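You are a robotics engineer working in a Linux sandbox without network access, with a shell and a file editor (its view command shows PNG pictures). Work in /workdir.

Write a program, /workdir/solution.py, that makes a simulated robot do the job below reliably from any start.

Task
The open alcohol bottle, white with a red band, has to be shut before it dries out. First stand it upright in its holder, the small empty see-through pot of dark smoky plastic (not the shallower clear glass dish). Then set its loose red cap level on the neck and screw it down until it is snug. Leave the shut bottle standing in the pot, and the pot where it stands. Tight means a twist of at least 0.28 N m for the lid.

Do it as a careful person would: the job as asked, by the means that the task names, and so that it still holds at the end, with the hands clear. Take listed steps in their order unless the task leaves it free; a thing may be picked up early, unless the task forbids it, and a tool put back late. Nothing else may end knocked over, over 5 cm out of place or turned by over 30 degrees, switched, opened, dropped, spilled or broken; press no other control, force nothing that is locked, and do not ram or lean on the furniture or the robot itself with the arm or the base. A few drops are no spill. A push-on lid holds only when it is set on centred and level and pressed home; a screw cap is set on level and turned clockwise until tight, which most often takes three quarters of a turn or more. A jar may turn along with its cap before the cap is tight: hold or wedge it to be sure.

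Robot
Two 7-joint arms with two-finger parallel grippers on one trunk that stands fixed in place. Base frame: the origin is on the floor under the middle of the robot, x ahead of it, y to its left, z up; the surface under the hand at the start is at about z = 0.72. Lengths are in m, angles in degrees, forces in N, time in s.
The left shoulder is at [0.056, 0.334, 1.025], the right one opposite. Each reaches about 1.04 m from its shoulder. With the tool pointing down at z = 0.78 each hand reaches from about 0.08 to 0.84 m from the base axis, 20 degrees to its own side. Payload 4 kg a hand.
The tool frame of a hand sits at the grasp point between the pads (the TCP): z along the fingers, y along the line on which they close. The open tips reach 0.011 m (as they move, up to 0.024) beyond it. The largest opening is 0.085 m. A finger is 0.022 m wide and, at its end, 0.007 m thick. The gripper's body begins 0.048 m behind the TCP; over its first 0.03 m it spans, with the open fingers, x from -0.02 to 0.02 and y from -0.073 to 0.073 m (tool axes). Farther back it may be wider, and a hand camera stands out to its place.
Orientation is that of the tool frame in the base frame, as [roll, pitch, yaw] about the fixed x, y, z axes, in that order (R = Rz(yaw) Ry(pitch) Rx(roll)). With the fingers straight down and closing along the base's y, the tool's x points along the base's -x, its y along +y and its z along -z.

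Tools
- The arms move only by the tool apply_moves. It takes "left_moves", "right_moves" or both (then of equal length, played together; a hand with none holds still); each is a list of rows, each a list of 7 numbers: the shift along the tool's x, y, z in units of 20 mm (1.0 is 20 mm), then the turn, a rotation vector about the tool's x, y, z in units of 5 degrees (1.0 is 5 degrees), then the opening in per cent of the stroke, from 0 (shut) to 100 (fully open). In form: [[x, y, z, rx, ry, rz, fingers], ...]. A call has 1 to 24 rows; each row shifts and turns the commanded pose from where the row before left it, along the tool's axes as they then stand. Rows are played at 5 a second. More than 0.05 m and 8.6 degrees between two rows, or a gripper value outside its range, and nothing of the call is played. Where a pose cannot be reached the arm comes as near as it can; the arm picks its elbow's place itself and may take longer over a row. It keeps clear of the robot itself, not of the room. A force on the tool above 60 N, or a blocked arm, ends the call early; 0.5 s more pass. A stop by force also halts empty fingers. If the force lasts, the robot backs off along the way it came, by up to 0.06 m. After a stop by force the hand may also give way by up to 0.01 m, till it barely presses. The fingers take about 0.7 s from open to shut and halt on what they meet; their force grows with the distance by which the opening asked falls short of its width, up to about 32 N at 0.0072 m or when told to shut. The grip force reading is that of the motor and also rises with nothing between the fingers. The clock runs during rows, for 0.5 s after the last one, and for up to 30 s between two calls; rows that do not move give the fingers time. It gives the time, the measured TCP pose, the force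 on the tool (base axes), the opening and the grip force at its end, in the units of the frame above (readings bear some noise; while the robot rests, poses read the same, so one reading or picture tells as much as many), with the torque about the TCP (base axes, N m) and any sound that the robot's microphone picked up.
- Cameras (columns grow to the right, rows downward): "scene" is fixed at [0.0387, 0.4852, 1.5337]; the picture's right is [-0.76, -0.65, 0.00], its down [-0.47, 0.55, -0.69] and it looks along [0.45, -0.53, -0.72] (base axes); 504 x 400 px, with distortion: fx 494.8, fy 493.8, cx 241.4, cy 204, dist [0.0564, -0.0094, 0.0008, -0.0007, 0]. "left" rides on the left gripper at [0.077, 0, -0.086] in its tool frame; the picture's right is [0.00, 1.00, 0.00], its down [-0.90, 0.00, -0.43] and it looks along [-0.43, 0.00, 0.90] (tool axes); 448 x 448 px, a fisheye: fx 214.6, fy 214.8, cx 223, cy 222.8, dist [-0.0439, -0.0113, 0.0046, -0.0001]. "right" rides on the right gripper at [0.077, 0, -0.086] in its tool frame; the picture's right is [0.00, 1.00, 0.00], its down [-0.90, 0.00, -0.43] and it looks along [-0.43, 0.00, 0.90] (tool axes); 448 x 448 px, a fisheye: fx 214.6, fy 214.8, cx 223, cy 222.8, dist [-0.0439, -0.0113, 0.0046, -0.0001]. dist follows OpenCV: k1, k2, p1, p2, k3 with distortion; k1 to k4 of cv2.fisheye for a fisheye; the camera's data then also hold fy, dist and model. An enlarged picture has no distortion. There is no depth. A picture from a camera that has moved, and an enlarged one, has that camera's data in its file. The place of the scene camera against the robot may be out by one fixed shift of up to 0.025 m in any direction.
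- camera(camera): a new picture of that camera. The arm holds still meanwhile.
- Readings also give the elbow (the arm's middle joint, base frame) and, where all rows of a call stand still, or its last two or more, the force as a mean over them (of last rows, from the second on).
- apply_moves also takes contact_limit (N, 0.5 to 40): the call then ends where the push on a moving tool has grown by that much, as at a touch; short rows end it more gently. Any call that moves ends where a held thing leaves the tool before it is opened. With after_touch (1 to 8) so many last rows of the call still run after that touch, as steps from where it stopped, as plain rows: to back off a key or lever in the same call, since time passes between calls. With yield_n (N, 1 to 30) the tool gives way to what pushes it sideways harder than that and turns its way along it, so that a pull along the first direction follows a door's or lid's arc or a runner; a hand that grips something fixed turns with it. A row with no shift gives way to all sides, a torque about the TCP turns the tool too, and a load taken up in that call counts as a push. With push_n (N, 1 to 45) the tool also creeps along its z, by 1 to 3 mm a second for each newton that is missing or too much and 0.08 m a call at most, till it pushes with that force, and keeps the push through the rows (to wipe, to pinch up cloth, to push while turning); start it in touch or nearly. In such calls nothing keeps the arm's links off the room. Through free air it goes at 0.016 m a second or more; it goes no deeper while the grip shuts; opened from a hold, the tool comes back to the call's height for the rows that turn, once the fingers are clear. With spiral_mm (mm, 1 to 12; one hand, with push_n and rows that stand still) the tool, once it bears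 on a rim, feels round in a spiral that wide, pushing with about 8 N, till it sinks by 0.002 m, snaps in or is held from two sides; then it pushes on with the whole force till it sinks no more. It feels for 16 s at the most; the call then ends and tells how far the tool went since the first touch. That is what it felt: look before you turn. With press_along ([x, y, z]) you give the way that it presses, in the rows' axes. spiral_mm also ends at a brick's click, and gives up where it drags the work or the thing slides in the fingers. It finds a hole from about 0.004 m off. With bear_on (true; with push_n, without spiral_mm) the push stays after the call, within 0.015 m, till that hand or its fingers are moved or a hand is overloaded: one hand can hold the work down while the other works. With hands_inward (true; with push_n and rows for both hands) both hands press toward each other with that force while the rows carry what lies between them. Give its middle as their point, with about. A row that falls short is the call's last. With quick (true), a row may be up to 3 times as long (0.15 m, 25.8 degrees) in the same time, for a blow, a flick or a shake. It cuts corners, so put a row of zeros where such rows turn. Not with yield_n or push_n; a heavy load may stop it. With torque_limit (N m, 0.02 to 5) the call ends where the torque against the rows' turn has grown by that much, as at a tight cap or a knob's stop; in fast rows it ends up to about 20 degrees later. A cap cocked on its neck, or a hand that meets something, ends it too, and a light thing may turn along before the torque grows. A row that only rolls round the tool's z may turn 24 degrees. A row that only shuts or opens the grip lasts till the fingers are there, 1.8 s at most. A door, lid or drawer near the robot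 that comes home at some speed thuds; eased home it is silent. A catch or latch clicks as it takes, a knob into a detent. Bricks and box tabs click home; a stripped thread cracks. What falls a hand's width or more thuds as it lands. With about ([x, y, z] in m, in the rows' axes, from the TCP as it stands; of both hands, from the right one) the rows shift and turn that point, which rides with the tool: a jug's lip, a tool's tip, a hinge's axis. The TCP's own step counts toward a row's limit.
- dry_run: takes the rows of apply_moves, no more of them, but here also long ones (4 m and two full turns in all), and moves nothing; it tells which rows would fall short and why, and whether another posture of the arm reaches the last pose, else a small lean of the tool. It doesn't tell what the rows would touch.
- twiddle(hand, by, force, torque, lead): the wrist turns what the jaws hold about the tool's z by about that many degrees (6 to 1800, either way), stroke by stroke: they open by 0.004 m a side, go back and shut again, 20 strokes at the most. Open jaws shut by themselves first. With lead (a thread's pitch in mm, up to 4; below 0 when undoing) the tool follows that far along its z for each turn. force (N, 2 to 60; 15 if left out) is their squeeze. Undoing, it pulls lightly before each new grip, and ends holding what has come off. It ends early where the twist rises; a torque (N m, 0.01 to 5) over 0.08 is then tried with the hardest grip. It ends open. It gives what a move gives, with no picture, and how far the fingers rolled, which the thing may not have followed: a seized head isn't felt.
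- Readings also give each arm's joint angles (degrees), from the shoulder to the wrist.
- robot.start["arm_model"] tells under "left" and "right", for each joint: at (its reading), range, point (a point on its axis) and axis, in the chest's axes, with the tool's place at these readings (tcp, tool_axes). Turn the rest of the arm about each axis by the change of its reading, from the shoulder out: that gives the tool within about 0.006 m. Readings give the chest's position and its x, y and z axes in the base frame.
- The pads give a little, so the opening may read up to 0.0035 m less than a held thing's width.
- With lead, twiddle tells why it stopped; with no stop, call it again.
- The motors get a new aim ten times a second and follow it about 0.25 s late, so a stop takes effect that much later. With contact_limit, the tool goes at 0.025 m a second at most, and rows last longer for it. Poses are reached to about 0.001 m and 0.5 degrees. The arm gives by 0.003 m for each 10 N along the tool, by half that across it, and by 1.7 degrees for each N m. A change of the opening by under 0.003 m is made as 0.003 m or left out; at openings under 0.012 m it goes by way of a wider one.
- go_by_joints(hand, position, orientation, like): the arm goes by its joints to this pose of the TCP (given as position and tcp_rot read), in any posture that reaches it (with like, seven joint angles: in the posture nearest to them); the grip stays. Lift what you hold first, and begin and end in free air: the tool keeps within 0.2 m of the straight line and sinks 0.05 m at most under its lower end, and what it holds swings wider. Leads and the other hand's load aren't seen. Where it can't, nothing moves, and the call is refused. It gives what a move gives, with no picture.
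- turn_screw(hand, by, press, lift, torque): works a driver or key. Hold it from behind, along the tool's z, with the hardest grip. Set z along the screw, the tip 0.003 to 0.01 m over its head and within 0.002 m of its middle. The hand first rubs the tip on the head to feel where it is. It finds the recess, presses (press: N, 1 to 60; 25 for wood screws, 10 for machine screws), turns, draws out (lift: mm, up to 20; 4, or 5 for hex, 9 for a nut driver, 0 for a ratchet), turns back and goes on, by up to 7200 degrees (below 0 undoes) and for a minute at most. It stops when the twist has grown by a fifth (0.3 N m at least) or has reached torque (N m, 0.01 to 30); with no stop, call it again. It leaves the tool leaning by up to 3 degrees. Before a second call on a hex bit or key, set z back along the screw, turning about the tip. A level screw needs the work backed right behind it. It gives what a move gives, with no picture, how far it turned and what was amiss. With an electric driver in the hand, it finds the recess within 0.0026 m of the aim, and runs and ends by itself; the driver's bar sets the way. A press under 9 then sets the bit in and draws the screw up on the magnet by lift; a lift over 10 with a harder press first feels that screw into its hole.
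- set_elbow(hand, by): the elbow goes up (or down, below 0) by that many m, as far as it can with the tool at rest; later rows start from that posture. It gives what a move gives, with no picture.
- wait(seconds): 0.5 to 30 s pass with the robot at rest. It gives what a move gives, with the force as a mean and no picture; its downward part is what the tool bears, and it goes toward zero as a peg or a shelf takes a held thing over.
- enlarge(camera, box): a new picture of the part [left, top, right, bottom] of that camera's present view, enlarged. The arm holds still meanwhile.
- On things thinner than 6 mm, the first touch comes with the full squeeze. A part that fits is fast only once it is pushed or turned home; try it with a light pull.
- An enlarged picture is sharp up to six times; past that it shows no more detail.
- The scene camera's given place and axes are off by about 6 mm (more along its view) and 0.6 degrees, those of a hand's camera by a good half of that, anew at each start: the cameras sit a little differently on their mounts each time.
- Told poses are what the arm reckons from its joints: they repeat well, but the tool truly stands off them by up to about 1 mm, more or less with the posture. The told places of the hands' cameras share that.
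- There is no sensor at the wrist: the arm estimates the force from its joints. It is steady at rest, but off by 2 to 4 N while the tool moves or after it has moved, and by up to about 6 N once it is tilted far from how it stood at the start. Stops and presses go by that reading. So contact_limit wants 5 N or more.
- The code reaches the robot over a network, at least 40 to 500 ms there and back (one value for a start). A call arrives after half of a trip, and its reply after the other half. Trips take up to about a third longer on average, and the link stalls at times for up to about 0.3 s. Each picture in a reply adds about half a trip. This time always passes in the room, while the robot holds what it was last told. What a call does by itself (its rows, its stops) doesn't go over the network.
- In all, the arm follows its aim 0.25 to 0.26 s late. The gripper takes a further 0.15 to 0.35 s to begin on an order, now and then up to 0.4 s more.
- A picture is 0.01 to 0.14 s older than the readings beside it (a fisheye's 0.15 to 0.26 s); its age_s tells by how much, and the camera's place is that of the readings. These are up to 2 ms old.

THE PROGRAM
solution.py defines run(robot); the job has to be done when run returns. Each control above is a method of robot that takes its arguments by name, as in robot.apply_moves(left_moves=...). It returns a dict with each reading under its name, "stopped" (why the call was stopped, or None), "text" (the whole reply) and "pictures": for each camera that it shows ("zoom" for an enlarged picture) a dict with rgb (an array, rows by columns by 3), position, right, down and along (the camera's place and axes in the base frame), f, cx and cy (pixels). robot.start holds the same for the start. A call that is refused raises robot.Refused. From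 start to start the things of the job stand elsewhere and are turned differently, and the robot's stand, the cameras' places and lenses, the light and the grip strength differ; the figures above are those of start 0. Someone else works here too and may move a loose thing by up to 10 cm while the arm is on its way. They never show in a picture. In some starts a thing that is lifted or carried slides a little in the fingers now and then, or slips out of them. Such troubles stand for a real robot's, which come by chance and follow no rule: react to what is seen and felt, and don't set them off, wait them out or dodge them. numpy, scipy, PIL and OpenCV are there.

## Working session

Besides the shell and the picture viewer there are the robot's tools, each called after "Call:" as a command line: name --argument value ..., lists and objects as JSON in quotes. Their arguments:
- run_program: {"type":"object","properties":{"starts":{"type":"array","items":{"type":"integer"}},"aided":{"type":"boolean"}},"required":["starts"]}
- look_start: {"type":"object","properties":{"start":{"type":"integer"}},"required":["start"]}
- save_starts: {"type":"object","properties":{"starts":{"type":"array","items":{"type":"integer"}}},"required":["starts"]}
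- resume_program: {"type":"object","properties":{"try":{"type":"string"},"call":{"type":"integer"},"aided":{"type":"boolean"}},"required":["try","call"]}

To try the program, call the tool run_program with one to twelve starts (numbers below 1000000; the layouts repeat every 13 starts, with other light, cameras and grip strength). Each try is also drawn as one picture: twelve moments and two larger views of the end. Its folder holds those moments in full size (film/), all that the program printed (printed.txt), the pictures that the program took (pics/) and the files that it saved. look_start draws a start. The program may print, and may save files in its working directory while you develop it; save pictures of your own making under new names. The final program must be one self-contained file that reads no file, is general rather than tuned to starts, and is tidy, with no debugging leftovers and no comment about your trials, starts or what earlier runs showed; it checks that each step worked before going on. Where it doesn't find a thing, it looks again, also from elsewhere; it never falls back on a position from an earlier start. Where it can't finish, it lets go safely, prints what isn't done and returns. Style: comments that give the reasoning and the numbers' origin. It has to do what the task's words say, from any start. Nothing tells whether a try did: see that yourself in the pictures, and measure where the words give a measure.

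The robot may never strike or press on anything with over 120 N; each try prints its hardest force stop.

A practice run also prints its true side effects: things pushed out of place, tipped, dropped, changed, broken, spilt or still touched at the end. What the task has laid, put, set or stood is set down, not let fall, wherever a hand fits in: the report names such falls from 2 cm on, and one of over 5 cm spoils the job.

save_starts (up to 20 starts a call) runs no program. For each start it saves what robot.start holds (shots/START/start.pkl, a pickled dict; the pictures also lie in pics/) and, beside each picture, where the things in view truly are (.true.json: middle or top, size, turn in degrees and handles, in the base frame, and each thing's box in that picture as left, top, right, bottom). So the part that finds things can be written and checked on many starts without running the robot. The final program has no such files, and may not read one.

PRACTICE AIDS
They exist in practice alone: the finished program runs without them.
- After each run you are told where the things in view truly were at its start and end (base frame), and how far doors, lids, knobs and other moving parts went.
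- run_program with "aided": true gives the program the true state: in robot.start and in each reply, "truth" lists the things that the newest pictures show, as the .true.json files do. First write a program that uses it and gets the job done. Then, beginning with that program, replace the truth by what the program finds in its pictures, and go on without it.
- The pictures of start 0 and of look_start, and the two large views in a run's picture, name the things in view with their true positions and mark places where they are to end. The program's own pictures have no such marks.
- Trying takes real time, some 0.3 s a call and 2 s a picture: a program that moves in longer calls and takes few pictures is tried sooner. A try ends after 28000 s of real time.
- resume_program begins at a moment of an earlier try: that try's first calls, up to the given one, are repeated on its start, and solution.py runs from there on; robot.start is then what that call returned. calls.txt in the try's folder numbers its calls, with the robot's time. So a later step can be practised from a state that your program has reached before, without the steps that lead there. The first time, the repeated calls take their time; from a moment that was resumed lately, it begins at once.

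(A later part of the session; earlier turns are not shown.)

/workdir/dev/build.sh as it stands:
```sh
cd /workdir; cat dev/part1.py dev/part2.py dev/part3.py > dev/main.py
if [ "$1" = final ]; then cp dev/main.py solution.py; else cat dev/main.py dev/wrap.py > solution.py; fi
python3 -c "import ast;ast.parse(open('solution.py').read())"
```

Call:
run_program --starts '[141,130,132,136,138]' --aided true

```text
start 141: the program ran to its end; ended at 305 s after 220 calls; force stops 0; side effects: none; picture: runs/031_start141/film.png
truly, at the start (base frame, m): alcohol bottle middle [0.587, 0.005, 0.794], turned -170.0 degrees; dark jar top [0.408, 0.079, 0.724], turned 167.0 degrees; lid middle [0.635, -0.094, 0.863], turned -90.0 degrees; distilled water bottle middle [0.635, -0.094, 0.794], turned -90.0 degrees; lid middle [0.47, -0.07, 0.728], turned 90.0 degrees; red parts tray middle [0.65, -0.224, 0.729], turned 90.0 degrees; disc thermostat middle [0.625, -0.334, 0.729], turned 90.0 degrees; new short pink fuse middle [0.65, -0.334, 0.727], turned 90.0 degrees; blue spare relay middle [0.677, -0.334, 0.732], turned 90.0 degrees; smoky plastic pot middle [0.408, 0.079, 0.745], turned 167.0 degrees; grey AA cell middle [0.617, -0.397, 0.731], turned 90.0 degrees; blue AA cell middle [0.645, -0.397, 0.731], turned 90.0 degrees; grey parts tray middle [0.65, -0.399, 0.729], turned 90.0 degrees; nine volt battery middle [0.682, -0.397, 0.733], turned 90.0 degrees; glass dish middle [0.632, 0.085, 0.737], turned 90.0 degrees; board scrubbing brush middle [0.602, 0.255, 0.728], turned 90.0 degrees
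truly, at the end (base frame, m): alcohol bottle middle [0.405, 0.081, 0.798], turned -179.0 degrees; lid middle [0.405, 0.081, 0.867], turned 171.0 degrees; smoky plastic pot middle [0.407, 0.08, 0.745], turned 168.0 degrees; lid middle [0.635, -0.094, 0.863], turned -90.0 degrees; distilled water bottle middle [0.635, -0.094, 0.794], turned -90.0 degrees; glass dish middle [0.632, 0.085, 0.737], turned 90.0 degrees; board scrubbing brush middle [0.602, 0.255, 0.728], turned 90.0 degrees; red parts tray middle [0.65, -0.224, 0.729], turned 90.0 degrees; rectifier diode middle [0.614, -0.461, 0.726], turned 90.0 degrees; cement resistor middle [0.642, -0.461, 0.728], turned 90.0 degrees; grey AA cell middle [0.617, -0.397, 0.731], turned 90.0 degrees
truly, parts that move: range dial turns from 0 (shut) to 150 (open) degrees: -0 at the start, -0 to -0 on the way, -0 at the end; wire clip jaw turns from 0 (shut) to 26 (open) degrees: -0 at the start, -0 to -0 on the way, -0 at the end; sixth board button slides from 0 (shut) to 1 (open) mm: -0 at the start, -0 to -0 on the way, -0 at the end
Setback: forced for practice.
The cap is tight, at a twist of about 0.56 N m.
Done: the shut bottle stands in its pot.

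start 130: the program ran to its end; ended at 319 s after 211 calls; force stops 0; side effects: none; picture: runs/031_start130/film.png
truly, at the start (base frame, m): alcohol bottle middle [0.335, 0.121, 0.794], turned 101.0 degrees; dark jar top [0.463, 0.009, 0.724], turned -66.0 degrees; lid middle [0.484, -0.165, 0.863], turned -90.0 degrees; distilled water bottle middle [0.484, -0.165, 0.794], turned -90.0 degrees; yellow power board middle [0.636, 0.222, 0.753], turned 96.0 degrees; board scrubbing brush middle [0.552, 0.155, 0.728], turned 90.0 degrees; lid middle [0.42, -0.17, 0.728], turned 90.0 degrees; smoky plastic pot middle [0.463, 0.009, 0.745], turned -66.0 degrees; glass dish middle [0.582, -0.015, 0.737], turned 90.0 degrees; blue tape roll middle [0.714, 0.286, 0.735], turned 90.0 degrees; red parts tray middle [0.499, -0.295, 0.729], turned 90.0 degrees; dusting brush middle [0.809, 0.235, 0.793], turned -107.0 degrees; flux paste box middle [0.744, 0.151, 0.735], turned 138.0 degrees; pink knob middle [0.52, 0.55, 0.728], turned 90.0 degrees; disc thermostat middle [0.474, -0.405, 0.729], turned 90.0 degrees; open tin of tip tinner middle [0.625, 0.54, 0.726], turned 90.0 degrees
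truly, at the end (base frame, m): alcohol bottle middle [0.461, 0.01, 0.798], turned 100.0 degrees; lid middle [0.461, 0.01, 0.867], turned 179.0 degrees; lid middle [0.484, -0.165, 0.863], turned -90.0 degrees; distilled water bottle middle [0.484, -0.165, 0.794], turned -90.0 degrees; smoky plastic pot middle [0.463, 0.009, 0.745], turned -66.0 degrees; glass dish middle [0.582, -0.015, 0.737], turned 90.0 degrees; board scrubbing brush middle [0.552, 0.155, 0.728], turned 90.0 degrees; cement resistor middle [0.491, -0.532, 0.728], turned 90.0 degrees; grey AA cell middle [0.466, -0.468, 0.731], turned 90.0 degrees; red parts tray middle [0.499, -0.295, 0.729], turned 90.0 degrees; brown ceramic fuse middle [0.518, -0.54, 0.727], turned 90.0 degrees; blue AA cell middle [0.494, -0.468, 0.731], turned 90.0 degrees; white ceramic fuse middle [0.538, -0.54, 0.727], turned 90.0 degrees; grey parts tray middle [0.499, -0.47, 0.729], turned 90.0 degrees; wire clip jaw middle [0.722, 0.035, 0.726], turned to -0.0 degrees (shut 0.0, open 26.0); nine volt battery middle [0.531, -0.468, 0.733], turned 90.0 degrees
truly, parts that move: wire clip jaw turns from 0 (shut) to 26 (open) degrees: -0 at the start, -0 to -0 on the way, -0 at the end; sixth board button slides from 0 (shut) to 1 (open) mm: -0 at the start, -0 to -0 on the way, -0 at the end; temperature dial turns from -120 (shut) to 120 (open) degrees: -120 at the start, -120 to -120 on the way, -120 at the end
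Setback: forced for practice.
The cap is tight, at a twist of about 0.56 N m.
Done: the shut bottle stands in its pot.

start 132: the program ran to its end; ended at 336 s after 208 calls; force stops 0; side effects: none; picture: runs/031_start132/film.png
truly, at the start (base frame, m): alcohol bottle middle [0.475, -0.216, 0.794], turned -35.0 degrees; dark jar top [0.452, 0.279, 0.724], turned 126.0 degrees; grey AA cell middle [0.617, -0.418, 0.731], turned 90.0 degrees; disc thermostat middle [0.625, -0.355, 0.729], turned 90.0 degrees; lid middle [0.635, -0.115, 0.863], turned -90.0 degrees; blue AA cell middle [0.645, -0.418, 0.731], turned 90.0 degrees; new short pink fuse middle [0.65, -0.355, 0.727], turned 90.0 degrees; grey parts tray middle [0.65, -0.42, 0.729], turned 90.0 degrees; blue spare relay middle [0.678, -0.355, 0.732], turned 90.0 degrees; nine volt battery middle [0.682, -0.418, 0.733], turned 90.0 degrees; cement resistor middle [0.642, -0.482, 0.728], turned 90.0 degrees; red parts tray middle [0.65, -0.245, 0.729], turned 90.0 degrees; distilled water bottle middle [0.635, -0.115, 0.794], turned -90.0 degrees; smoky plastic pot middle [0.452, 0.279, 0.745], turned 126.0 degrees; glass dish middle [0.632, 0.085, 0.737], turned 90.0 degrees; lid middle [0.47, -0.07, 0.728], turned 90.0 degrees
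truly, at the end (base frame, m): alcohol bottle middle [0.451, 0.28, 0.798], turned -37.0 degrees; lid middle [0.451, 0.28, 0.867], turned -174.0 degrees; smoky plastic pot middle [0.452, 0.279, 0.745], turned 126.0 degrees; board scrubbing brush middle [0.602, 0.255, 0.728], turned 90.0 degrees; scorched short fuse middle [0.658, 0.258, 0.728], turned 97.0 degrees; yellow power board middle [0.686, 0.322, 0.753], turned 97.0 degrees; glass dish middle [0.632, 0.085, 0.737], turned 90.0 degrees; flux paste box middle [0.794, 0.251, 0.735], turned 138.0 degrees; lid middle [0.635, -0.115, 0.863], turned -90.0 degrees; wire clip jaw middle [0.772, 0.135, 0.726], turned to -0.0 degrees (shut 0.0, open 26.0); green wire clip middle [0.772, 0.135, 0.723], turned 60.0 degrees; blue tape roll middle [0.763, 0.386, 0.735], turned 90.0 degrees; rectifier diode middle [0.614, -0.482, 0.726], turned 90.0 degrees; dusting brush middle [0.859, 0.335, 0.793], turned -107.0 degrees; distilled water bottle middle [0.635, -0.115, 0.794], turned -90.0 degrees; cement resistor middle [0.642, -0.482, 0.728], turned 90.0 degrees
truly, parts that move: wire clip jaw turns from 0 (shut) to 26 (open) degrees: -0 at the start, -0 to -0 on the way, -0 at the end; sixth board button slides from 0 (shut) to 1 (open) mm: -0 at the start, -0 to -0 on the way, -0 at the end
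Setback: forced for practice.
The cap is tight, at a twist of about 0.49 N m.
Done: the shut bottle stands in its pot.

start 136: the program ran to its end; ended at 308 s after 218 calls; force stops 0; side effects: none; picture: runs/031_start136/film.png
truly, at the start (base frame, m): alcohol bottle middle [0.326, 0.116, 0.794], turned -99.0 degrees; dark jar top [0.458, 0.198, 0.724], turned 21.0 degrees; lid middle [0.528, -0.115, 0.863], turned -90.0 degrees; distilled water bottle middle [0.528, -0.115, 0.794], turned -90.0 degrees; yellow power board middle [0.636, 0.272, 0.753], turned 97.0 degrees; smoky plastic pot middle [0.458, 0.198, 0.745], turned 21.0 degrees; lid middle [0.42, -0.12, 0.728], turned 90.0 degrees; board scrubbing brush middle [0.552, 0.205, 0.728], turned 90.0 degrees; blue tape roll middle [0.713, 0.336, 0.735], turned 90.0 degrees; dusting brush middle [0.809, 0.285, 0.793], turned -107.0 degrees; glass dish middle [0.582, 0.035, 0.737], turned 90.0 degrees; red parts tray middle [0.543, -0.245, 0.729], turned 90.0 degrees; pink knob middle [0.52, 0.6, 0.728], turned 90.0 degrees; flux paste box middle [0.744, 0.201, 0.735], turned 138.0 degrees; open tin of tip tinner middle [0.625, 0.59, 0.726], turned 90.0 degrees; cellulose tip sponge middle [0.71, 0.545, 0.731]
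truly, at the end (base frame, m): alcohol bottle middle [0.459, 0.198, 0.798], turned -78.0 degrees; lid middle [0.459, 0.198, 0.867], turned -177.0 degrees; smoky plastic pot middle [0.459, 0.198, 0.745], turned 21.0 degrees; board scrubbing brush middle [0.552, 0.205, 0.728], turned 90.0 degrees; lid middle [0.528, -0.115, 0.863], turned -90.0 degrees; scorched short fuse middle [0.608, 0.208, 0.728], turned 97.0 degrees; glass dish middle [0.582, 0.035, 0.737], turned 90.0 degrees; yellow power board middle [0.636, 0.272, 0.753], turned 97.0 degrees; distilled water bottle middle [0.528, -0.115, 0.794], turned -90.0 degrees; wire clip jaw middle [0.722, 0.085, 0.726], turned to -0.0 degrees (shut 0.0, open 26.0); green wire clip middle [0.722, 0.085, 0.723], turned 60.0 degrees; flux paste box middle [0.744, 0.201, 0.735], turned 138.0 degrees; cement resistor middle [0.535, -0.482, 0.728], turned 90.0 degrees; blue tape roll middle [0.713, 0.336, 0.735], turned 90.0 degrees; grey AA cell middle [0.51, -0.418, 0.731], turned 90.0 degrees; brown ceramic fuse middle [0.562, -0.49, 0.727], turned 90.0 degrees
truly, parts that move: wire clip jaw turns from 0 (shut) to 26 (open) degrees: -0 at the start, -0 to -0 on the way, -0 at the end; sixth board button slides from 0 (shut) to 1 (open) mm: -0 at the start, -0 to -0 on the way, -0 at the end
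Setback: forced for practice.
The cap is tight, at a twist of about 0.73 N m.
Done: the shut bottle stands in its pot.

start 138: the program ran to its end; ended at 320 s after 208 calls; force stops 0; side effects: none; picture: runs/031_start138/film.png
truly, at the start (base frame, m): alcohol bottle middle [0.425, 0.073, 0.794], turned -160.0 degrees; dark jar top [0.321, 0.132, 0.724], turned 53.0 degrees; lid middle [0.471, -0.065, 0.863], turned -90.0 degrees; distilled water bottle middle [0.471, -0.065, 0.794], turned -90.0 degrees; yellow power board middle [0.586, 0.322, 0.753], turned 97.0 degrees; lid middle [0.37, -0.07, 0.728], turned 90.0 degrees; board scrubbing brush middle [0.502, 0.255, 0.728], turned 90.0 degrees; red parts tray middle [0.486, -0.195, 0.729], turned 90.0 degrees; blue tape roll middle [0.663, 0.386, 0.735], turned 90.0 degrees; dusting brush middle [0.759, 0.335, 0.793], turned -107.0 degrees; flux paste box middle [0.694, 0.251, 0.735], turned 138.0 degrees; glass dish middle [0.532, 0.085, 0.737], turned 90.0 degrees; disc thermostat middle [0.461, -0.305, 0.729], turned 90.0 degrees; blue spare relay middle [0.514, -0.305, 0.732], turned 90.0 degrees; smoky plastic pot middle [0.321, 0.132, 0.745], turned 53.0 degrees; black board housing middle [0.802, 0.345, 0.771], turned 48.0 degrees
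truly, at the end (base frame, m): alcohol bottle middle [0.318, 0.133, 0.798], turned -163.0 degrees; lid middle [0.318, 0.133, 0.867], turned -180.0 degrees; lid middle [0.471, -0.065, 0.863], turned -90.0 degrees; smoky plastic pot middle [0.32, 0.132, 0.745], turned 53.0 degrees; distilled water bottle middle [0.471, -0.065, 0.794], turned -90.0 degrees; glass dish middle [0.532, 0.085, 0.737], turned 90.0 degrees; board scrubbing brush middle [0.502, 0.255, 0.728], turned 90.0 degrees; rectifier diode middle [0.45, -0.432, 0.726], turned 90.0 degrees; cement resistor middle [0.478, -0.432, 0.728], turned 90.0 degrees; brown ceramic fuse middle [0.505, -0.44, 0.727], turned 90.0 degrees; white ceramic fuse middle [0.525, -0.44, 0.727], turned 90.0 degrees; grey AA cell middle [0.453, -0.368, 0.731], turned 90.0 degrees; blue AA cell middle [0.481, -0.368, 0.731], turned 90.0 degrees; red parts tray middle [0.486, -0.195, 0.729], turned 90.0 degrees; grey parts tray middle [0.486, -0.37, 0.729], turned 90.0 degrees; nine volt battery middle [0.518, -0.368, 0.733], turned 90.0 degrees
truly, parts that move: wire clip jaw turns from 0 (shut) to 26 (open) degrees: -0 at the start, -0 to -0 on the way, -0 at the end
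Setback: forced for practice.
The cap is tight, at a twist of about 0.94 N m.
Done: the shut bottle stands in its pot.
```

```bash
cd /workdir && cat dev/thr.py | head -30; python3 dev/thr.py runs/031_* runs/029_* 2>&1 | cut -c1-200; for r in runs/031_*; do echo $r; grep -E "# roles|TROUBLE" $r/log.txt | cut -c1-90; done; sh dev/build.sh final; md5sum solution.py
```

```text
import re,sys,numpy as np
for run in sys.argv[1:]:
    L=open(run+'/log.txt').read().splitlines()
    rel0=None; out=[]; tot=0; prev=None
    for l in L:
        if ('tighten' in l) and ' b [' in l:
            m=re.search(r'b \[.*?\] y(-?\d+).* c \[.*?\] y(-?\d+)',l); rel=int(m[1])-int(m[2])
            if prev is not None: tot+=(rel-prev+180)%360-180
            prev=rel
            mz=re.search(r'Mz (\S+) (\S+)',l); s=1 if l.split()[1]=='l' else -1
            if 'turn_cap' in l and tot>225: out.append('%d:%.2f'%(tot,s*(float(mz[1])-float(mz[2]))/2))
        if 'settled_twist ' in l and '#' in l: out.append('[%d s %s]'%(tot,l.split()[-1]))
    print(run[5:],' '.join(out),'END',tot)
031_start130 [0 s -0.0300] 232:-0.05 240:-0.04 248:0.04 254:0.28 258:0.32 262:0.36 265:0.49 269:0.49 271:0.53 [271 s 0.5183] [270 s -0.0417] END 270
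031_start132 [1 s -0.0600] 233:-0.09 241:-0.07 249:0.00 256:0.16 263:0.42 266:0.40 270:0.40 272:0.46 271:0.40 [271 s 0.3717] [271 s -0.1217] END 271
031_start136 [-1 s 0.0650] 231:0.12 239:0.12 247:0.25 255:0.34 259:0.30 263:0.40 266:0.51 270:0.49 271:0.55 270:0.51 270:0.45 [270 s 0.4050] [270 s 0.0433] [270 s -0.0150] 271:0.69 270:0.76 [270 s 0.7
031_start138 [0 s -0.0100] 231:-0.10 239:-0.09 247:0.01 255:0.17 258:0.16 262:0.32 265:0.41 270:0.33 271:0.68 [271 s 0.6617] [270 s -0.2733] END 270
031_start141 [-1 s 0.0833] 231:0.29 239:0.29 247:0.33 255:0.41 259:0.54 262:0.57 267:0.72 269:0.70 270:0.77 [270 s 0.7583] [270 s 0.1933] END 270
029_start26 [0 s 0.1567] 232:-0.08 240:-0.07 248:0.07 255:0.21 258:0.29 262:0.34 266:0.41 270:0.40 271:0.58 271:0.63 [271 s 0.6083] [270 s -0.1717] END 270
029_start30 [0 s 0.0367] 232:0.05 241:0.06 248:0.09 255:0.18 263:0.37 264:0.19 264:0.36 268:0.43 271:0.47 271:0.62 271:0.62 271:0.57 [271 s 0.5333] [270 s -0.0183] END 270
029_start34 [0 s 0.1900] 232:0.38 240:0.36 248:0.47 256:0.60 262:0.72 262:0.58 263:0.68 267:0.71 270:0.71 271:0.93 270:0.74 271:0.60 [271 s 0.5767] [270 s 0.1633] END 270
029_start37 [0 s -0.2183] 232:-0.09 240:-0.13 248:0.07 255:0.18 259:0.30 263:0.34 267:0.48 271:0.48 271:0.41 [271 s 0.3950] [270 s -0.0883] END 270
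029_start40 [0 s 0.0050] 232:0.10 240:0.11 247:0.21 255:0.37 259:0.52 263:0.58 263:0.47 264:0.62 268:0.63 [268 s 0.6267] [268 s 0.1083] END 268
runs/031_start130
 149.2    # roles (right, left, -80)
 149.2    !!! TROUBLE ('forced for practice',)
 226.3    # roles (right, left, -95)
runs/031_start132
 177.2    # roles (left, right, 65)
 177.2    !!! TROUBLE ('forced for practice',)
 241.1    # roles (left, right, 50)
runs/031_start136
 141.2    # roles (left, right, 70)
 141.2    !!! TROUBLE ('forced for practice',)
 198.0    # roles (left, right, 35)
runs/031_start138
 159.6    # roles (right, left, -100)
 159.6    !!! TROUBLE ('forced for practice',)
 242.6    # roles (left, right, 100)
runs/031_start141
 154.6    # roles (right, left, -85)
 154.6    !!! TROUBLE ('forced for practice',)
 228.4    # roles (left, right, 90)
3905a112096ccb30b4935f75e698c2ab  solution.py
```

Call:
run_program --starts '[2000,2001,2002,2003,2004,2005,2006,2007,2008,2009,2010,2011]'

```text
start 2000: the program ran to its end; ended at 333 s after 199 calls; force stops 0; side effects: none; picture: runs/032_start2000/film.png
truly, at the start (base frame, m): alcohol bottle middle [0.587, 0.005, 0.794], turned -170.0 degrees; dark jar top [0.408, 0.079, 0.724], turned 167.0 degrees; lid middle [0.635, -0.094, 0.863], turned -90.0 degrees; distilled water bottle middle [0.635, -0.094, 0.794], turned -90.0 degrees; lid middle [0.47, -0.07, 0.728], turned 90.0 degrees; red parts tray middle [0.65, -0.224, 0.729], turned 90.0 degrees; board scrubbing brush middle [0.602, 0.255, 0.728], turned 90.0 degrees; disc thermostat middle [0.625, -0.334, 0.729], turned 90.0 degrees; smoky plastic pot middle [0.408, 0.079, 0.745], turned 167.0 degrees; new short pink fuse middle [0.65, -0.334, 0.727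], turned 90.0 degrees; yellow power board middle [0.686, 0.322, 0.753], turned 97.0 degrees; blue spare relay middle [0.678, -0.334, 0.732], turned 90.0 degrees; grey AA cell middle [0.617, -0.397, 0.731], turned 90.0 degrees; glass dish middle [0.632, 0.085, 0.737], turned 90.0 degrees; blue AA cell middle [0.645, -0.397, 0.731], turned 90.0 degrees; grey parts tray middle [0.65, -0.399, 0.729], turned 90.0 degrees
truly, at the end (base frame, m): alcohol bottle middle [0.408, 0.08, 0.798], turned -175.0 degrees; lid middle [0.408, 0.08, 0.867], turned 173.0 degrees; smoky plastic pot middle [0.408, 0.079, 0.745], turned 167.0 degrees; lid middle [0.635, -0.094, 0.863], turned -90.0 degrees; distilled water bottle middle [0.635, -0.094, 0.794], turned -90.0 degrees; glass dish middle [0.632, 0.085, 0.737], turned 90.0 degrees; board scrubbing brush middle [0.602, 0.255, 0.728], turned 90.0 degrees; rectifier diode middle [0.614, -0.461, 0.726], turned 90.0 degrees; cement resistor middle [0.642, -0.461, 0.728], turned 90.0 degrees; grey AA cell middle [0.617, -0.397, 0.731], turned 90.0 degrees
truly, parts that move: range dial turns from 0 (shut) to 150 (open) degrees: -0 at the start, -0 to -0 on the way, -0 at the end; wire clip jaw turns from 0 (shut) to 26 (open) degrees: -0 at the start, -0 to -0 on the way, -0 at the end
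The cap is tight, at a twist of about 0.64 N m.
Done: the shut bottle stands in its pot.

start 2001: the program ran to its end; ended at 242 s after 166 calls; force stops 0; side effects: none; picture: runs/032_start2001/film.png
truly, at the start (base frame, m): alcohol bottle middle [0.51, 0.044, 0.794], turned -55.0 degrees; dark jar top [0.45, 0.277, 0.724], turned 127.0 degrees; lid middle [0.635, -0.106, 0.863], turned -90.0 degrees; distilled water bottle middle [0.635, -0.106, 0.794], turned -90.0 degrees; lid middle [0.47, -0.17, 0.728], turned 90.0 degrees; glass dish middle [0.632, -0.015, 0.737], turned 90.0 degrees; red parts tray middle [0.65, -0.236, 0.729], turned 90.0 degrees; smoky plastic pot middle [0.45, 0.277, 0.745], turned 127.0 degrees; disc thermostat middle [0.625, -0.346, 0.729], turned 90.0 degrees; board scrubbing brush middle [0.602, 0.155, 0.728], turned 90.0 degrees; blue spare relay middle [0.678, -0.346, 0.732], turned 90.0 degrees; yellow power board middle [0.686, 0.222, 0.753], turned 97.0 degrees; transistor packet middle [0.841, -0.096, 0.752], turned 110.0 degrees; white parts tub middle [0.837, -0.096, 0.75], turned 90.0 degrees; grey AA cell middle [0.617, -0.409, 0.731], turned 90.0 degrees; blue AA cell middle [0.645, -0.409, 0.731], turned 90.0 degrees
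truly, at the end (base frame, m): alcohol bottle middle [0.45, 0.278, 0.798], turned -40.0 degrees; lid middle [0.45, 0.278, 0.867], turned 176.0 degrees; smoky plastic pot middle [0.45, 0.277, 0.745], turned 126.0 degrees; board scrubbing brush middle [0.602, 0.155, 0.728], turned 90.0 degrees; scorched short fuse middle [0.658, 0.158, 0.728], turned 97.0 degrees; yellow power board middle [0.686, 0.222, 0.753], turned 97.0 degrees; glass dish middle [0.632, -0.015, 0.737], turned 90.0 degrees; lid middle [0.635, -0.106, 0.863], turned -90.0 degrees; blue tape roll middle [0.763, 0.286, 0.735], turned 90.0 degrees; rectifier diode middle [0.614, -0.473, 0.726], turned 90.0 degrees; distilled water bottle middle [0.635, -0.106, 0.794], turned -90.0 degrees; flux paste box middle [0.794, 0.151, 0.735], turned 138.0 degrees; cement resistor middle [0.642, -0.473, 0.728], turned 90.0 degrees; grey AA cell middle [0.617, -0.409, 0.731], turned 90.0 degrees; pink knob middle [0.57, 0.55, 0.728], turned 90.0 degrees
truly, parts that move: wire clip jaw turns from 0 (shut) to 26 (open) degrees: -0 at the start, -0 to -0 on the way, -0 at the end; temperature dial turns from -120 (shut) to 120 (open) degrees: -120 at the start, -120 to -120 on the way, -120 at the end
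The cap is tight, at a twist of about 0.48 N m.
Done: the shut bottle stands in its pot.

start 2002: the program ran to its end; ended at 279 s after 188 calls; force stops 0; side effects: none; picture: runs/032_start2002/film.png
truly, at the start (base frame, m): alcohol bottle middle [0.335, 0.121, 0.794], turned 101.0 degrees; dark jar top [0.463, 0.009, 0.724], turned -66.0 degrees; lid middle [0.484, -0.165, 0.863], turned -90.0 degrees; distilled water bottle middle [0.484, -0.165, 0.794], turned -90.0 degrees; yellow power board middle [0.636, 0.222, 0.753], turned 96.0 degrees; board scrubbing brush middle [0.552, 0.155, 0.728], turned 90.0 degrees; lid middle [0.42, -0.17, 0.728], turned 90.0 degrees; red parts tray middle [0.499, -0.295, 0.729], turned 90.0 degrees; glass dish middle [0.582, -0.015, 0.737], turned 90.0 degrees; blue tape roll middle [0.714, 0.286, 0.735], turned 90.0 degrees; smoky plastic pot middle [0.463, 0.009, 0.745], turned -66.0 degrees; blue spare relay middle [0.526, -0.405, 0.732], turned 90.0 degrees; disc thermostat middle [0.474, -0.405, 0.729], turned 90.0 degrees; flux paste box middle [0.744, 0.151, 0.735], turned 138.0 degrees; dusting brush middle [0.809, 0.235, 0.793], turned -107.0 degrees; transistor packet middle [0.791, -0.096, 0.752], turned 110.0 degrees
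truly, at the end (base frame, m): alcohol bottle middle [0.462, 0.008, 0.798], turned 100.0 degrees; lid middle [0.462, 0.008, 0.867], turned 177.0 degrees; lid middle [0.484, -0.165, 0.863], turned -90.0 degrees; distilled water bottle middle [0.484, -0.165, 0.794], turned -90.0 degrees; smoky plastic pot middle [0.463, 0.009, 0.745], turned -66.0 degrees; glass dish middle [0.582, -0.015, 0.737], turned 90.0 degrees; board scrubbing brush middle [0.552, 0.155, 0.728], turned 90.0 degrees; cement resistor middle [0.491, -0.532, 0.728], turned 90.0 degrees; grey AA cell middle [0.466, -0.468, 0.731], turned 90.0 degrees; brown ceramic fuse middle [0.518, -0.54, 0.727], turned 90.0 degrees; blue AA cell middle [0.494, -0.468, 0.731], turned 90.0 degrees; white ceramic fuse middle [0.538, -0.54, 0.727], turned 90.0 degrees; grey parts tray middle [0.499, -0.47, 0.729], turned 90.0 degrees; red parts tray middle [0.499, -0.295, 0.729], turned 90.0 degrees; scorched short fuse middle [0.608, 0.158, 0.728], turned 96.0 degrees; nine volt battery middle [0.531, -0.468, 0.733], turned 90.0 degrees
truly, parts that move: wire clip jaw turns from 0 (shut) to 26 (open) degrees: -0 at the start, -0 to -0 on the way, -0 at the end; sixth board button slides from 0 (shut) to 1 (open) mm: -0 at the start, -0 to -0 on the way, -0 at the end; temperature dial turns from -120 (shut) to 120 (open) degrees: -120 at the start, -120 to -120 on the way, -120 at the end
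The cap is tight, at a twist of about 0.53 N m.
Done: the shut bottle stands in its pot.

start 2003: the program ran to its end; ended at 256 s after 179 calls; force stops 0; side effects: none; picture: runs/032_start2003/film.png
truly, at the start (base frame, m): alcohol bottle middle [0.547, 0.075, 0.794], turned -26.0 degrees; dark jar top [0.397, 0.134, 0.724], turned -156.0 degrees; lid middle [0.568, -0.065, 0.863], turned -90.0 degrees; distilled water bottle middle [0.568, -0.065, 0.794], turned -90.0 degrees; lid middle [0.47, -0.07, 0.728], turned 90.0 degrees; smoky plastic pot middle [0.397, 0.134, 0.745], turned -156.0 degrees; red parts tray middle [0.583, -0.195, 0.729], turned 90.0 degrees; disc thermostat middle [0.558, -0.305, 0.729], turned 90.0 degrees; board scrubbing brush middle [0.602, 0.255, 0.728], turned 90.0 degrees; new short pink fuse middle [0.583, -0.305, 0.727], turned 90.0 degrees; blue spare relay middle [0.61, -0.305, 0.732], turned 90.0 degrees; glass dish middle [0.632, 0.085, 0.737], turned 90.0 degrees; grey AA cell middle [0.55, -0.368, 0.731], turned 90.0 degrees
truly, at the end (base frame, m): alcohol bottle middle [0.397, 0.137, 0.798], turned -36.0 degrees; lid middle [0.397, 0.137, 0.867], turned 174.0 degrees; smoky plastic pot middle [0.397, 0.135, 0.745], turned -156.0 degrees; lid middle [0.568, -0.065, 0.863], turned -90.0 degrees; distilled water bottle middle [0.568, -0.065, 0.794], turned -90.0 degrees; glass dish middle [0.632, 0.085, 0.737], turned 90.0 degrees; board scrubbing brush middle [0.602, 0.255, 0.728], turned 90.0 degrees; rectifier diode middle [0.547, -0.432, 0.726], turned 90.0 degrees; cement resistor middle [0.575, -0.432, 0.728], turned 90.0 degrees; brown ceramic fuse middle [0.602, -0.44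, 0.727], turned 90.0 degrees; grey AA cell middle [0.55, -0.368, 0.731], turned 90.0 degrees; white ceramic fuse middle [0.622, -0.44, 0.727], turned 90.0 degrees; blue AA cell middle [0.578, -0.368, 0.731], turned 90.0 degrees; red parts tray middle [0.583, -0.195, 0.729], turned 90.0 degrees; grey parts tray middle [0.583, -0.37, 0.729], turned 90.0 degrees
truly, parts that move: wire clip jaw turns from 0 (shut) to 26 (open) degrees: -0 at the start, -0 to -0 on the way, -0 at the end
The cap is tight, at a twist of about 0.36 N m.
Done: the shut bottle stands in its pot.

start 2004: the program ran to its end; ended at 377 s after 285 calls; force stops 0; side effects: none; picture: runs/032_start2004/film.png
truly, at the start (base frame, m): alcohol bottle middle [0.475, -0.216, 0.794], turned -35.0 degrees; dark jar top [0.452, 0.279, 0.724], turned 126.0 degrees; disc thermostat middle [0.625, -0.355, 0.729], turned 90.0 degrees; grey AA cell middle [0.617, -0.418, 0.731], turned 90.0 degrees; lid middle [0.635, -0.115, 0.863], turned -90.0 degrees; blue AA cell middle [0.645, -0.418, 0.731], turned 90.0 degrees; grey parts tray middle [0.65, -0.42, 0.729], turned 90.0 degrees; blue spare relay middle [0.677, -0.355, 0.732], turned 90.0 degrees; nine volt battery middle [0.682, -0.418, 0.733], turned 90.0 degrees; cement resistor middle [0.642, -0.482, 0.728], turned 90.0 degrees; red parts tray middle [0.65, -0.245, 0.729], turned 90.0 degrees; distilled water bottle middle [0.635, -0.115, 0.794], turned -90.0 degrees; smoky plastic pot middle [0.452, 0.279, 0.745], turned 126.0 degrees; lid middle [0.47, -0.07, 0.728], turned 90.0 degrees; glass dish middle [0.632, 0.085, 0.737], turned 90.0 degrees; board scrubbing brush middle [0.602, 0.255, 0.728], turned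 90.0 degrees
truly, at the end (base frame, m): alcohol bottle middle [0.454, 0.279, 0.798], turned -40.0 degrees; lid middle [0.454, 0.279, 0.867], turned 66.0 degrees; smoky plastic pot middle [0.452, 0.279, 0.745], turned 126.0 degrees; board scrubbing brush middle [0.602, 0.255, 0.728], turned 90.0 degrees; scorched short fuse middle [0.658, 0.258, 0.728], turned 96.0 degrees; glass dish middle [0.632, 0.085, 0.737], turned 90.0 degrees; yellow power board middle [0.686, 0.322, 0.753], turned 96.0 degrees; rectifier diode middle [0.614, -0.482, 0.726], turned 90.0 degrees; cement resistor middle [0.642, -0.482, 0.728], turned 90.0 degrees; grey AA cell middle [0.617, -0.418, 0.731], turned 90.0 degrees; lid middle [0.635, -0.115, 0.863], turned -90.0 degrees
truly, parts that move: wire clip jaw turns from 0 (shut) to 26 (open) degrees: -0 at the start, -0 to -0 on the way, -0 at the end; fifth board button slides from 0 (shut) to 1 (open) mm: -0 at the start, -0 to -0 on the way, -0 at the end; sixth board button slides from 0 (shut) to 1 (open) mm: -0 at the start, -0 to -0 on the way, -0 at the end
Setback: what the left hand held has slipped out of its grip.
Setback: what the left hand held has slipped out of its grip.
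The cap is tight, at a twist of about 1.12 N m.
Done: the shut bottle stands in its pot.

start 2005: the program ran to its end; ended at 261 s after 169 calls; force stops 0; side effects: none; picture: runs/032_start2005/film.png
truly, at the start (base frame, m): alcohol bottle middle [0.398, -0.043, 0.794], turned 168.0 degrees; dark jar top [0.439, 0.247, 0.724], turned -30.0 degrees; lid middle [0.524, -0.115, 0.863], turned -90.0 degrees; distilled water bottle middle [0.524, -0.115, 0.794], turned -90.0 degrees; smoky plastic pot middle [0.439, 0.247, 0.745], turned -30.0 degrees; lid middle [0.42, -0.12, 0.728], turned 90.0 degrees; board scrubbing brush middle [0.552, 0.205, 0.728], turned 90.0 degrees; yellow power board middle [0.636, 0.272, 0.753], turned 97.0 degrees; scorched short fuse middle [0.608, 0.208, 0.728], turned 97.0 degrees; red parts tray middle [0.539, -0.245, 0.729], turned 90.0 degrees; glass dish middle [0.582, 0.035, 0.737], turned 90.0 degrees; blue tape roll middle [0.713, 0.336, 0.735], turned 90.0 degrees; disc thermostat middle [0.514, -0.355, 0.729], turned 90.0 degrees; flux paste box middle [0.744, 0.201, 0.735], turned 138.0 degrees; dusting brush middle [0.809, 0.285, 0.793], turned -107.0 degrees; blue spare relay middle [0.567, -0.355, 0.732], turned 90.0 degrees
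truly, at the end (base frame, m): alcohol bottle middle [0.44, 0.248, 0.798], turned -159.0 degrees; lid middle [0.44, 0.248, 0.867], turned 178.0 degrees; smoky plastic pot middle [0.439, 0.247, 0.745], turned -30.0 degrees; board scrubbing brush middle [0.552, 0.205, 0.728], turned 90.0 degrees; scorched short fuse middle [0.608, 0.208, 0.728], turned 97.0 degrees; yellow power board middle [0.636, 0.272, 0.753], turned 97.0 degrees; glass dish middle [0.582, 0.035, 0.737], turned 90.0 degrees; lid middle [0.524, -0.115, 0.863], turned -90.0 degrees; cement resistor middle [0.531, -0.482, 0.728], turned 90.0 degrees; distilled water bottle middle [0.524, -0.115, 0.794], turned -90.0 degrees; grey AA cell middle [0.506, -0.418, 0.731], turned 90.0 degrees; brown ceramic fuse middle [0.558, -0.49, 0.727], turned 90.0 degrees; blue AA cell middle [0.534, -0.418, 0.731], turned 90.0 degrees; white ceramic fuse middle [0.578, -0.49, 0.727], turned 90.0 degrees; grey parts tray middle [0.539, -0.42, 0.729], turned 90.0 degrees; flux paste box middle [0.744, 0.201, 0.735], turned 138.0 degrees
truly, parts that move: wire clip jaw turns from 0 (shut) to 26 (open) degrees: -0 at the start, -0 to -0 on the way, -0 at the end; sixth board button slides from 0 (shut) to 1 (open) mm: -0 at the start, -0 to -0 on the way, -0 at the end
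The cap is tight, at a twist of about 0.67 N m.
Done: the shut bottle stands in its pot.

start 2006: the program ran to its end; ended at 328 s after 203 calls; force stops 0; side effects: none; picture: runs/032_start2006/film.png
truly, at the start (base frame, m): alcohol bottle middle [0.31, 0.02, 0.794], turned 39.0 degrees; dark jar top [0.433, 0.148, 0.724], turned 40.0 degrees; lid middle [0.524, -0.165, 0.863], turned -90.0 degrees; distilled water bottle middle [0.524, -0.165, 0.794], turned -90.0 degrees; lid middle [0.42, -0.17, 0.728], turned 90.0 degrees; smoky plastic pot middle [0.433, 0.148, 0.745], turned 40.0 degrees; glass dish middle [0.582, -0.015, 0.737], turned 90.0 degrees; red parts tray middle [0.539, -0.295, 0.729], turned 90.0 degrees; board scrubbing brush middle [0.552, 0.155, 0.728], turned 90.0 degrees; yellow power board middle [0.636, 0.222, 0.753], turned 96.0 degrees; disc thermostat middle [0.514, -0.405, 0.729], turned 90.0 degrees; blue spare relay middle [0.566, -0.405, 0.732], turned 90.0 degrees
truly, at the end (base frame, m): alcohol bottle middle [0.433, 0.149, 0.798], turned 55.0 degrees; lid middle [0.433, 0.149, 0.867], turned 171.0 degrees; smoky plastic pot middle [0.433, 0.148, 0.745], turned 40.0 degrees; board scrubbing brush middle [0.552, 0.155, 0.728], turned 90.0 degrees; lid middle [0.524, -0.165, 0.863], turned -90.0 degrees; glass dish middle [0.582, -0.015, 0.737], turned 90.0 degrees; distilled water bottle middle [0.524, -0.165, 0.794], turned -90.0 degrees; yellow power board middle [0.636, 0.222, 0.753], turned 96.0 degrees; cement resistor middle [0.531, -0.532, 0.728], turned 90.0 degrees; grey AA cell middle [0.506, -0.468, 0.731], turned 90.0 degrees; blue AA cell middle [0.534, -0.468, 0.731], turned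 90.0 degrees; brown ceramic fuse middle [0.558, -0.54, 0.727], turned 90.0 degrees; grey parts tray middle [0.539, -0.47, 0.729], turned 90.0 degrees; white ceramic fuse middle [0.578, -0.54, 0.727], turned 90.0 degrees; nine volt battery middle [0.571, -0.468, 0.733], turned 90.0 degrees; disc thermostat middle [0.514, -0.405, 0.729], turned 90.0 degrees
truly, parts that move: wire clip jaw turns from 0 (shut) to 26 (open) degrees: -0 at the start, -0 to -0 on the way, -0 at the end; temperature dial turns from -120 (shut) to 120 (open) degrees: -120 at the start, -120 to -120 on the way, -120 at the end; soldering station switch turns from -11 (shut) to 11 (open) degrees: -11 at the start, -11 to -11 on the way, -11 at the end
The cap is tight, at a twist of about 0.64 N m.
Done: the shut bottle stands in its pot.

start 2007: the program ran to its end; ended at 301 s after 191 calls; force stops 0; side effects: none; picture: runs/032_start2007/film.png
truly, at the start (base frame, m): alcohol bottle middle [0.383, -0.092, 0.794], turned -144.0 degrees; dark jar top [0.476, 0.381, 0.724], turned 80.0 degrees; lid middle [0.598, -0.115, 0.863], turned -90.0 degrees; distilled water bottle middle [0.598, -0.115, 0.794], turned -90.0 degrees; lid middle [0.47, -0.12, 0.728], turned 90.0 degrees; red parts tray middle [0.613, -0.245, 0.729], turned 90.0 degrees; disc thermostat middle [0.588, -0.355, 0.729], turned 90.0 degrees; blue spare relay middle [0.64, -0.355, 0.732], turned 90.0 degrees; smoky plastic pot middle [0.476, 0.381, 0.745], turned 80.0 degrees; grey AA cell middle [0.58, -0.418, 0.731], turned 90.0 degrees; board scrubbing brush middle [0.602, 0.205, 0.728], turned 90.0 degrees; blue AA cell middle [0.608, -0.418, 0.731], turned 90.0 degrees; grey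 parts tray middle [0.613, -0.42, 0.729], turned 90.0 degrees; nine volt battery middle [0.645, -0.418, 0.733], turned 90.0 degrees; glass dish middle [0.632, 0.035, 0.737], turned 90.0 degrees; scorched short fuse middle [0.658, 0.208, 0.728], turned 96.0 degrees
truly, at the end (base frame, m): alcohol bottle middle [0.476, 0.381, 0.798], turned -85.0 degrees; lid middle [0.476, 0.381, 0.867], turned 173.0 degrees; smoky plastic pot middle [0.476, 0.381, 0.745], turned 80.0 degrees; board scrubbing brush middle [0.602, 0.205, 0.728], turned 90.0 degrees; yellow power board middle [0.686, 0.272, 0.753], turned 96.0 degrees; scorched short fuse middle [0.658, 0.208, 0.728], turned 96.0 degrees; blue tape roll middle [0.764, 0.336, 0.735], turned 90.0 degrees; pink knob middle [0.57, 0.6, 0.728], turned 90.0 degrees; rectifier diode middle [0.577, -0.482, 0.726], turned 90.0 degrees; glass dish middle [0.632, 0.035, 0.737], turned 90.0 degrees; cement resistor middle [0.605, -0.482, 0.728], turned 90.0 degrees; flux paste box middle [0.794, 0.201, 0.735], turned 138.0 degrees; grey AA cell middle [0.58, -0.418, 0.731], turned 90.0 degrees; pink knob middle [0.57, 0.64, 0.728], turned 90.0 degrees; open tin of tip tinner middle [0.675, 0.59, 0.726], turned 90.0 degrees; dusting brush middle [0.859, 0.285, 0.793], turned -107.0 degrees
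truly, parts that move: wire clip jaw turns from 0 (shut) to 26 (open) degrees: -0 at the start, -0 to -0 on the way, -0 at the end; temperature dial turns from -120 (shut) to 120 (open) degrees: -120 at the start, -120 to -120 on the way, -120 at the end; soldering station switch turns from -11 (shut) to 11 (open) degrees: -11 at the start, -11 to -11 on the way, -11 at the end
The cap is tight, at a twist of about 0.78 N m.
Done: the shut bottle stands in its pot.

start 2008: the program ran to its end; ended at 199 s after 164 calls; force stops 0; side effects: none; picture: runs/032_start2008/film.png
truly, at the start (base frame, m): alcohol bottle middle [0.326, 0.116, 0.794], turned -99.0 degrees; dark jar top [0.458, 0.198, 0.724], turned 21.0 degrees; lid middle [0.528, -0.115, 0.863], turned -90.0 degrees; yellow power board middle [0.636, 0.272, 0.753], turned 97.0 degrees; smoky plastic pot middle [0.458, 0.198, 0.745], turned 21.0 degrees; board scrubbing brush middle [0.552, 0.205, 0.728], turned 90.0 degrees; distilled water bottle middle [0.528, -0.115, 0.794], turned -90.0 degrees; blue tape roll middle [0.713, 0.336, 0.735], turned 90.0 degrees; lid middle [0.42, -0.12, 0.728], turned 90.0 degrees; dusting brush middle [0.809, 0.285, 0.793], turned -107.0 degrees; flux paste box middle [0.744, 0.201, 0.735], turned 138.0 degrees; pink knob middle [0.52, 0.6, 0.728], turned 90.0 degrees; glass dish middle [0.582, 0.035, 0.737], turned 90.0 degrees; cellulose tip sponge middle [0.71, 0.545, 0.731]; open tin of tip tinner middle [0.625, 0.59, 0.726], turned 90.0 degrees; steel sponge dish middle [0.71, 0.545, 0.728], turned 90.0 degrees
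truly, at the end (base frame, m): alcohol bottle middle [0.459, 0.198, 0.798], turned -82.0 degrees; lid middle [0.459, 0.198, 0.867], turned 179.0 degrees; smoky plastic pot middle [0.458, 0.198, 0.745], turned 21.0 degrees; board scrubbing brush middle [0.552, 0.205, 0.728], turned 90.0 degrees; lid middle [0.528, -0.115, 0.863], turned -90.0 degrees; glass dish middle [0.582, 0.035, 0.737], turned 90.0 degrees; distilled water bottle middle [0.528, -0.115, 0.794], turned -90.0 degrees; yellow power board middle [0.636, 0.272, 0.753], turned 97.0 degrees; cement resistor middle [0.535, -0.482, 0.728], turned 90.0 degrees; grey AA cell middle [0.51, -0.418, 0.731], turned 90.0 degrees; wire clip jaw middle [0.722, 0.085, 0.726], turned to -0.0 degrees (shut 0.0, open 26.0); brown ceramic fuse middle [0.562, -0.49, 0.727], turned 90.0 degrees; green wire clip middle [0.722, 0.085, 0.723], turned 60.0 degrees; blue AA cell middle [0.538, -0.418, 0.731], turned 90.0 degrees; white ceramic fuse middle [0.582, -0.49, 0.727], turned 90.0 degrees; flux paste box middle [0.744, 0.201, 0.735], turned 138.0 degrees
truly, parts that move: wire clip jaw turns from 0 (shut) to 26 (open) degrees: -0 at the start, -0 to -0 on the way, -0 at the end; sixth board button slides from 0 (shut) to 1 (open) mm: -0 at the start, -0 to -0 on the way, -0 at the end
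The cap is tight, at a twist of about 0.70 N m.
Done: the shut bottle stands in its pot.

start 2009: the program ran to its end; ended at 240 s after 162 calls; force stops 0; side effects: none; picture: runs/032_start2009/film.png
truly, at the start (base frame, m): alcohol bottle middle [0.527, 0.043, 0.794], turned 154.0 degrees; dark jar top [0.532, 0.334, 0.724], turned -37.0 degrees; lid middle [0.635, -0.021, 0.863], turned -90.0 degrees; smoky plastic pot middle [0.532, 0.334, 0.745], turned -37.0 degrees; board scrubbing brush middle [0.602, 0.255, 0.728], turned 90.0 degrees; yellow power board middle [0.686, 0.322, 0.753], turned 96.0 degrees; lid middle [0.47, -0.07, 0.728], turned 90.0 degrees; scorched short fuse middle [0.658, 0.258, 0.728], turned 96.0 degrees; distilled water bottle middle [0.635, -0.021, 0.794], turned -90.0 degrees; blue tape roll middle [0.764, 0.386, 0.735], turned 90.0 degrees; glass dish middle [0.632, 0.085, 0.737], turned 90.0 degrees; red parts tray middle [0.65, -0.151, 0.729], turned 90.0 degrees; flux paste box middle [0.794, 0.251, 0.735], turned 138.0 degrees; dusting brush middle [0.859, 0.335, 0.793], turned -107.0 degrees; disc thermostat middle [0.625, -0.261, 0.729], turned 90.0 degrees; blue spare relay middle [0.677, -0.261, 0.732], turned 90.0 degrees
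truly, at the end (base frame, m): alcohol bottle middle [0.53, 0.332, 0.798], turned -175.0 degrees; lid middle [0.53, 0.332, 0.867], turned 179.0 degrees; smoky plastic pot middle [0.532, 0.334, 0.745], turned -37.0 degrees; board scrubbing brush middle [0.602, 0.255, 0.728], turned 90.0 degrees; scorched short fuse middle [0.658, 0.258, 0.728], turned 96.0 degrees; yellow power board middle [0.686, 0.322, 0.753], turned 96.0 degrees; lid middle [0.635, -0.021, 0.863], turned -90.0 degrees; glass dish middle [0.632, 0.085, 0.737], turned 90.0 degrees; blue tape roll middle [0.764, 0.386, 0.735], turned 90.0 degrees; flux paste box middle [0.794, 0.251, 0.735], turned 138.0 degrees; distilled water bottle middle [0.635, -0.021, 0.794], turned -90.0 degrees; wire clip jaw middle [0.772, 0.135, 0.726], turned to -0.0 degrees (shut 0.0, open 26.0); green wire clip middle [0.772, 0.135, 0.723], turned 60.0 degrees; dusting brush middle [0.859, 0.335, 0.793], turned -107.0 degrees; black board housing middle [0.902, 0.345, 0.771], turned 48.0 degrees
truly, parts that move: wire clip jaw turns from 0 (shut) to 26 (open) degrees: -0 at the start, -0 to -0 on the way, -0 at the end
The cap is tight, at a twist of about 0.62 N m.
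Done: the shut bottle stands in its pot.

start 2010: the program ran to its end; ended at 265 s after 197 calls; force stops 0; side effects: none; picture: runs/032_start2010/film.png
truly, at the start (base frame, m): alcohol bottle middle [0.425, 0.073, 0.794], turned -160.0 degrees; dark jar top [0.321, 0.132, 0.724], turned 53.0 degrees; lid middle [0.471, -0.065, 0.863], turned -90.0 degrees; distilled water bottle middle [0.471, -0.065, 0.794], turned -90.0 degrees; yellow power board middle [0.586, 0.322, 0.753], turned 97.0 degrees; board scrubbing brush middle [0.502, 0.255, 0.728], turned 90.0 degrees; blue tape roll middle [0.663, 0.386, 0.735], turned 90.0 degrees; lid middle [0.37, -0.07, 0.728], turned 90.0 degrees; dusting brush middle [0.759, 0.335, 0.793], turned -107.0 degrees; red parts tray middle [0.486, -0.195, 0.729], turned 90.0 degrees; flux paste box middle [0.694, 0.251, 0.735], turned 138.0 degrees; glass dish middle [0.532, 0.085, 0.737], turned 90.0 degrees; black board housing middle [0.802, 0.345, 0.771], turned 48.0 degrees; cellulose tip sponge middle [0.66, 0.595, 0.731]; smoky plastic pot middle [0.321, 0.132, 0.745], turned 53.0 degrees; disc thermostat middle [0.461, -0.305, 0.729], turned 90.0 degrees
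truly, at the end (base frame, m): alcohol bottle middle [0.32, 0.133, 0.798], turned -169.0 degrees; lid middle [0.32, 0.133, 0.867], turned 172.0 degrees; smoky plastic pot middle [0.32, 0.132, 0.745], turned 53.0 degrees; lid middle [0.471, -0.065, 0.863], turned -90.0 degrees; distilled water bottle middle [0.471, -0.065, 0.794], turned -90.0 degrees; glass dish middle [0.532, 0.085, 0.737], turned 90.0 degrees; rectifier diode middle [0.45, -0.432, 0.726], turned 90.0 degrees; cement resistor middle [0.478, -0.432, 0.728], turned 90.0 degrees; board scrubbing brush middle [0.502, 0.255, 0.728], turned 90.0 degrees; brown ceramic fuse middle [0.505, -0.44, 0.727], turned 90.0 degrees; white ceramic fuse middle [0.525, -0.44, 0.727], turned 90.0 degrees; grey AA cell middle [0.453, -0.368, 0.731], turned 90.0 degrees; blue AA cell middle [0.481, -0.368, 0.731], turned 90.0 degrees; grey parts tray middle [0.486, -0.37, 0.729], turned 90.0 degrees; nine volt battery middle [0.518, -0.368, 0.733], turned 90.0 degrees; disc thermostat middle [0.461, -0.305, 0.729], turned 90.0 degrees
truly, parts that move: wire clip jaw turns from 0 (shut) to 26 (open) degrees: -0 at the start, -0 to -0 on the way, -0 at the end
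The cap is tight, at a twist of about 0.37 N m.
Done: the shut bottle stands in its pot.

start 2011: the program ran to its end; ended at 239 s after 165 calls; force stops 0; side effects: none; picture: runs/032_start2011/film.png
truly, at the start (base frame, m): alcohol bottle middle [0.495, -0.045, 0.794], turned 155.0 degrees; dark jar top [0.426, 0.246, 0.724], turned -68.0 degrees; lid middle [0.585, -0.065, 0.863], turned -90.0 degrees; smoky plastic pot middle [0.426, 0.246, 0.745], turned -68.0 degrees; board scrubbing brush middle [0.552, 0.205, 0.728], turned 90.0 degrees; scorched short fuse middle [0.608, 0.208, 0.728], turned 97.0 degrees; yellow power board middle [0.636, 0.272, 0.753], turned 97.0 degrees; glass dish middle [0.582, 0.035, 0.737], turned 90.0 degrees; distilled water bottle middle [0.585, -0.065, 0.794], turned -90.0 degrees; lid middle [0.42, -0.12, 0.728], turned 90.0 degrees; flux paste box middle [0.744, 0.201, 0.735], turned 138.0 degrees; blue tape roll middle [0.713, 0.336, 0.735], turned 90.0 degrees; dusting brush middle [0.809, 0.285, 0.793], turned -107.0 degrees; red parts tray middle [0.6, -0.195, 0.729], turned 90.0 degrees; disc thermostat middle [0.575, -0.305, 0.729], turned 90.0 degrees; blue spare relay middle [0.628, -0.305, 0.732], turned 90.0 degrees
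truly, at the end (base frame, m): alcohol bottle middle [0.427, 0.249, 0.798], turned -133.0 degrees; lid middle [0.427, 0.249, 0.867], turned 174.0 degrees; smoky plastic pot middle [0.427, 0.247, 0.745], turned -69.0 degrees; board scrubbing brush middle [0.552, 0.205, 0.728], turned 90.0 degrees; scorched short fuse middle [0.608, 0.208, 0.728], turned 97.0 degrees; lid middle [0.585, -0.065, 0.863], turned -90.0 degrees; glass dish middle [0.582, 0.035, 0.737], turned 90.0 degrees; yellow power board middle [0.636, 0.272, 0.753], turned 97.0 degrees; distilled water bottle middle [0.585, -0.065, 0.794], turned -90.0 degrees; rectifier diode middle [0.564, -0.432, 0.726], turned 90.0 degrees; flux paste box middle [0.744, 0.201, 0.735], turned 138.0 degrees; wire clip jaw middle [0.722, 0.085, 0.726], turned to -0.0 degrees (shut 0.0, open 26.0); blue tape roll middle [0.713, 0.336, 0.735], turned 90.0 degrees; green wire clip middle [0.722, 0.085, 0.723], turned 60.0 degrees; cement resistor middle [0.592, -0.432, 0.728], turned 90.0 degrees; grey AA cell middle [0.567, -0.368, 0.731], turned 90.0 degrees
truly, parts that move: wire clip jaw turns from 0 (shut) to 26 (open) degrees: -0 at the start, -0 to -0 on the way, -0 at the end
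The cap is tight, at a twist of about 0.55 N m.
Done: the shut bottle stands in its pot.
```

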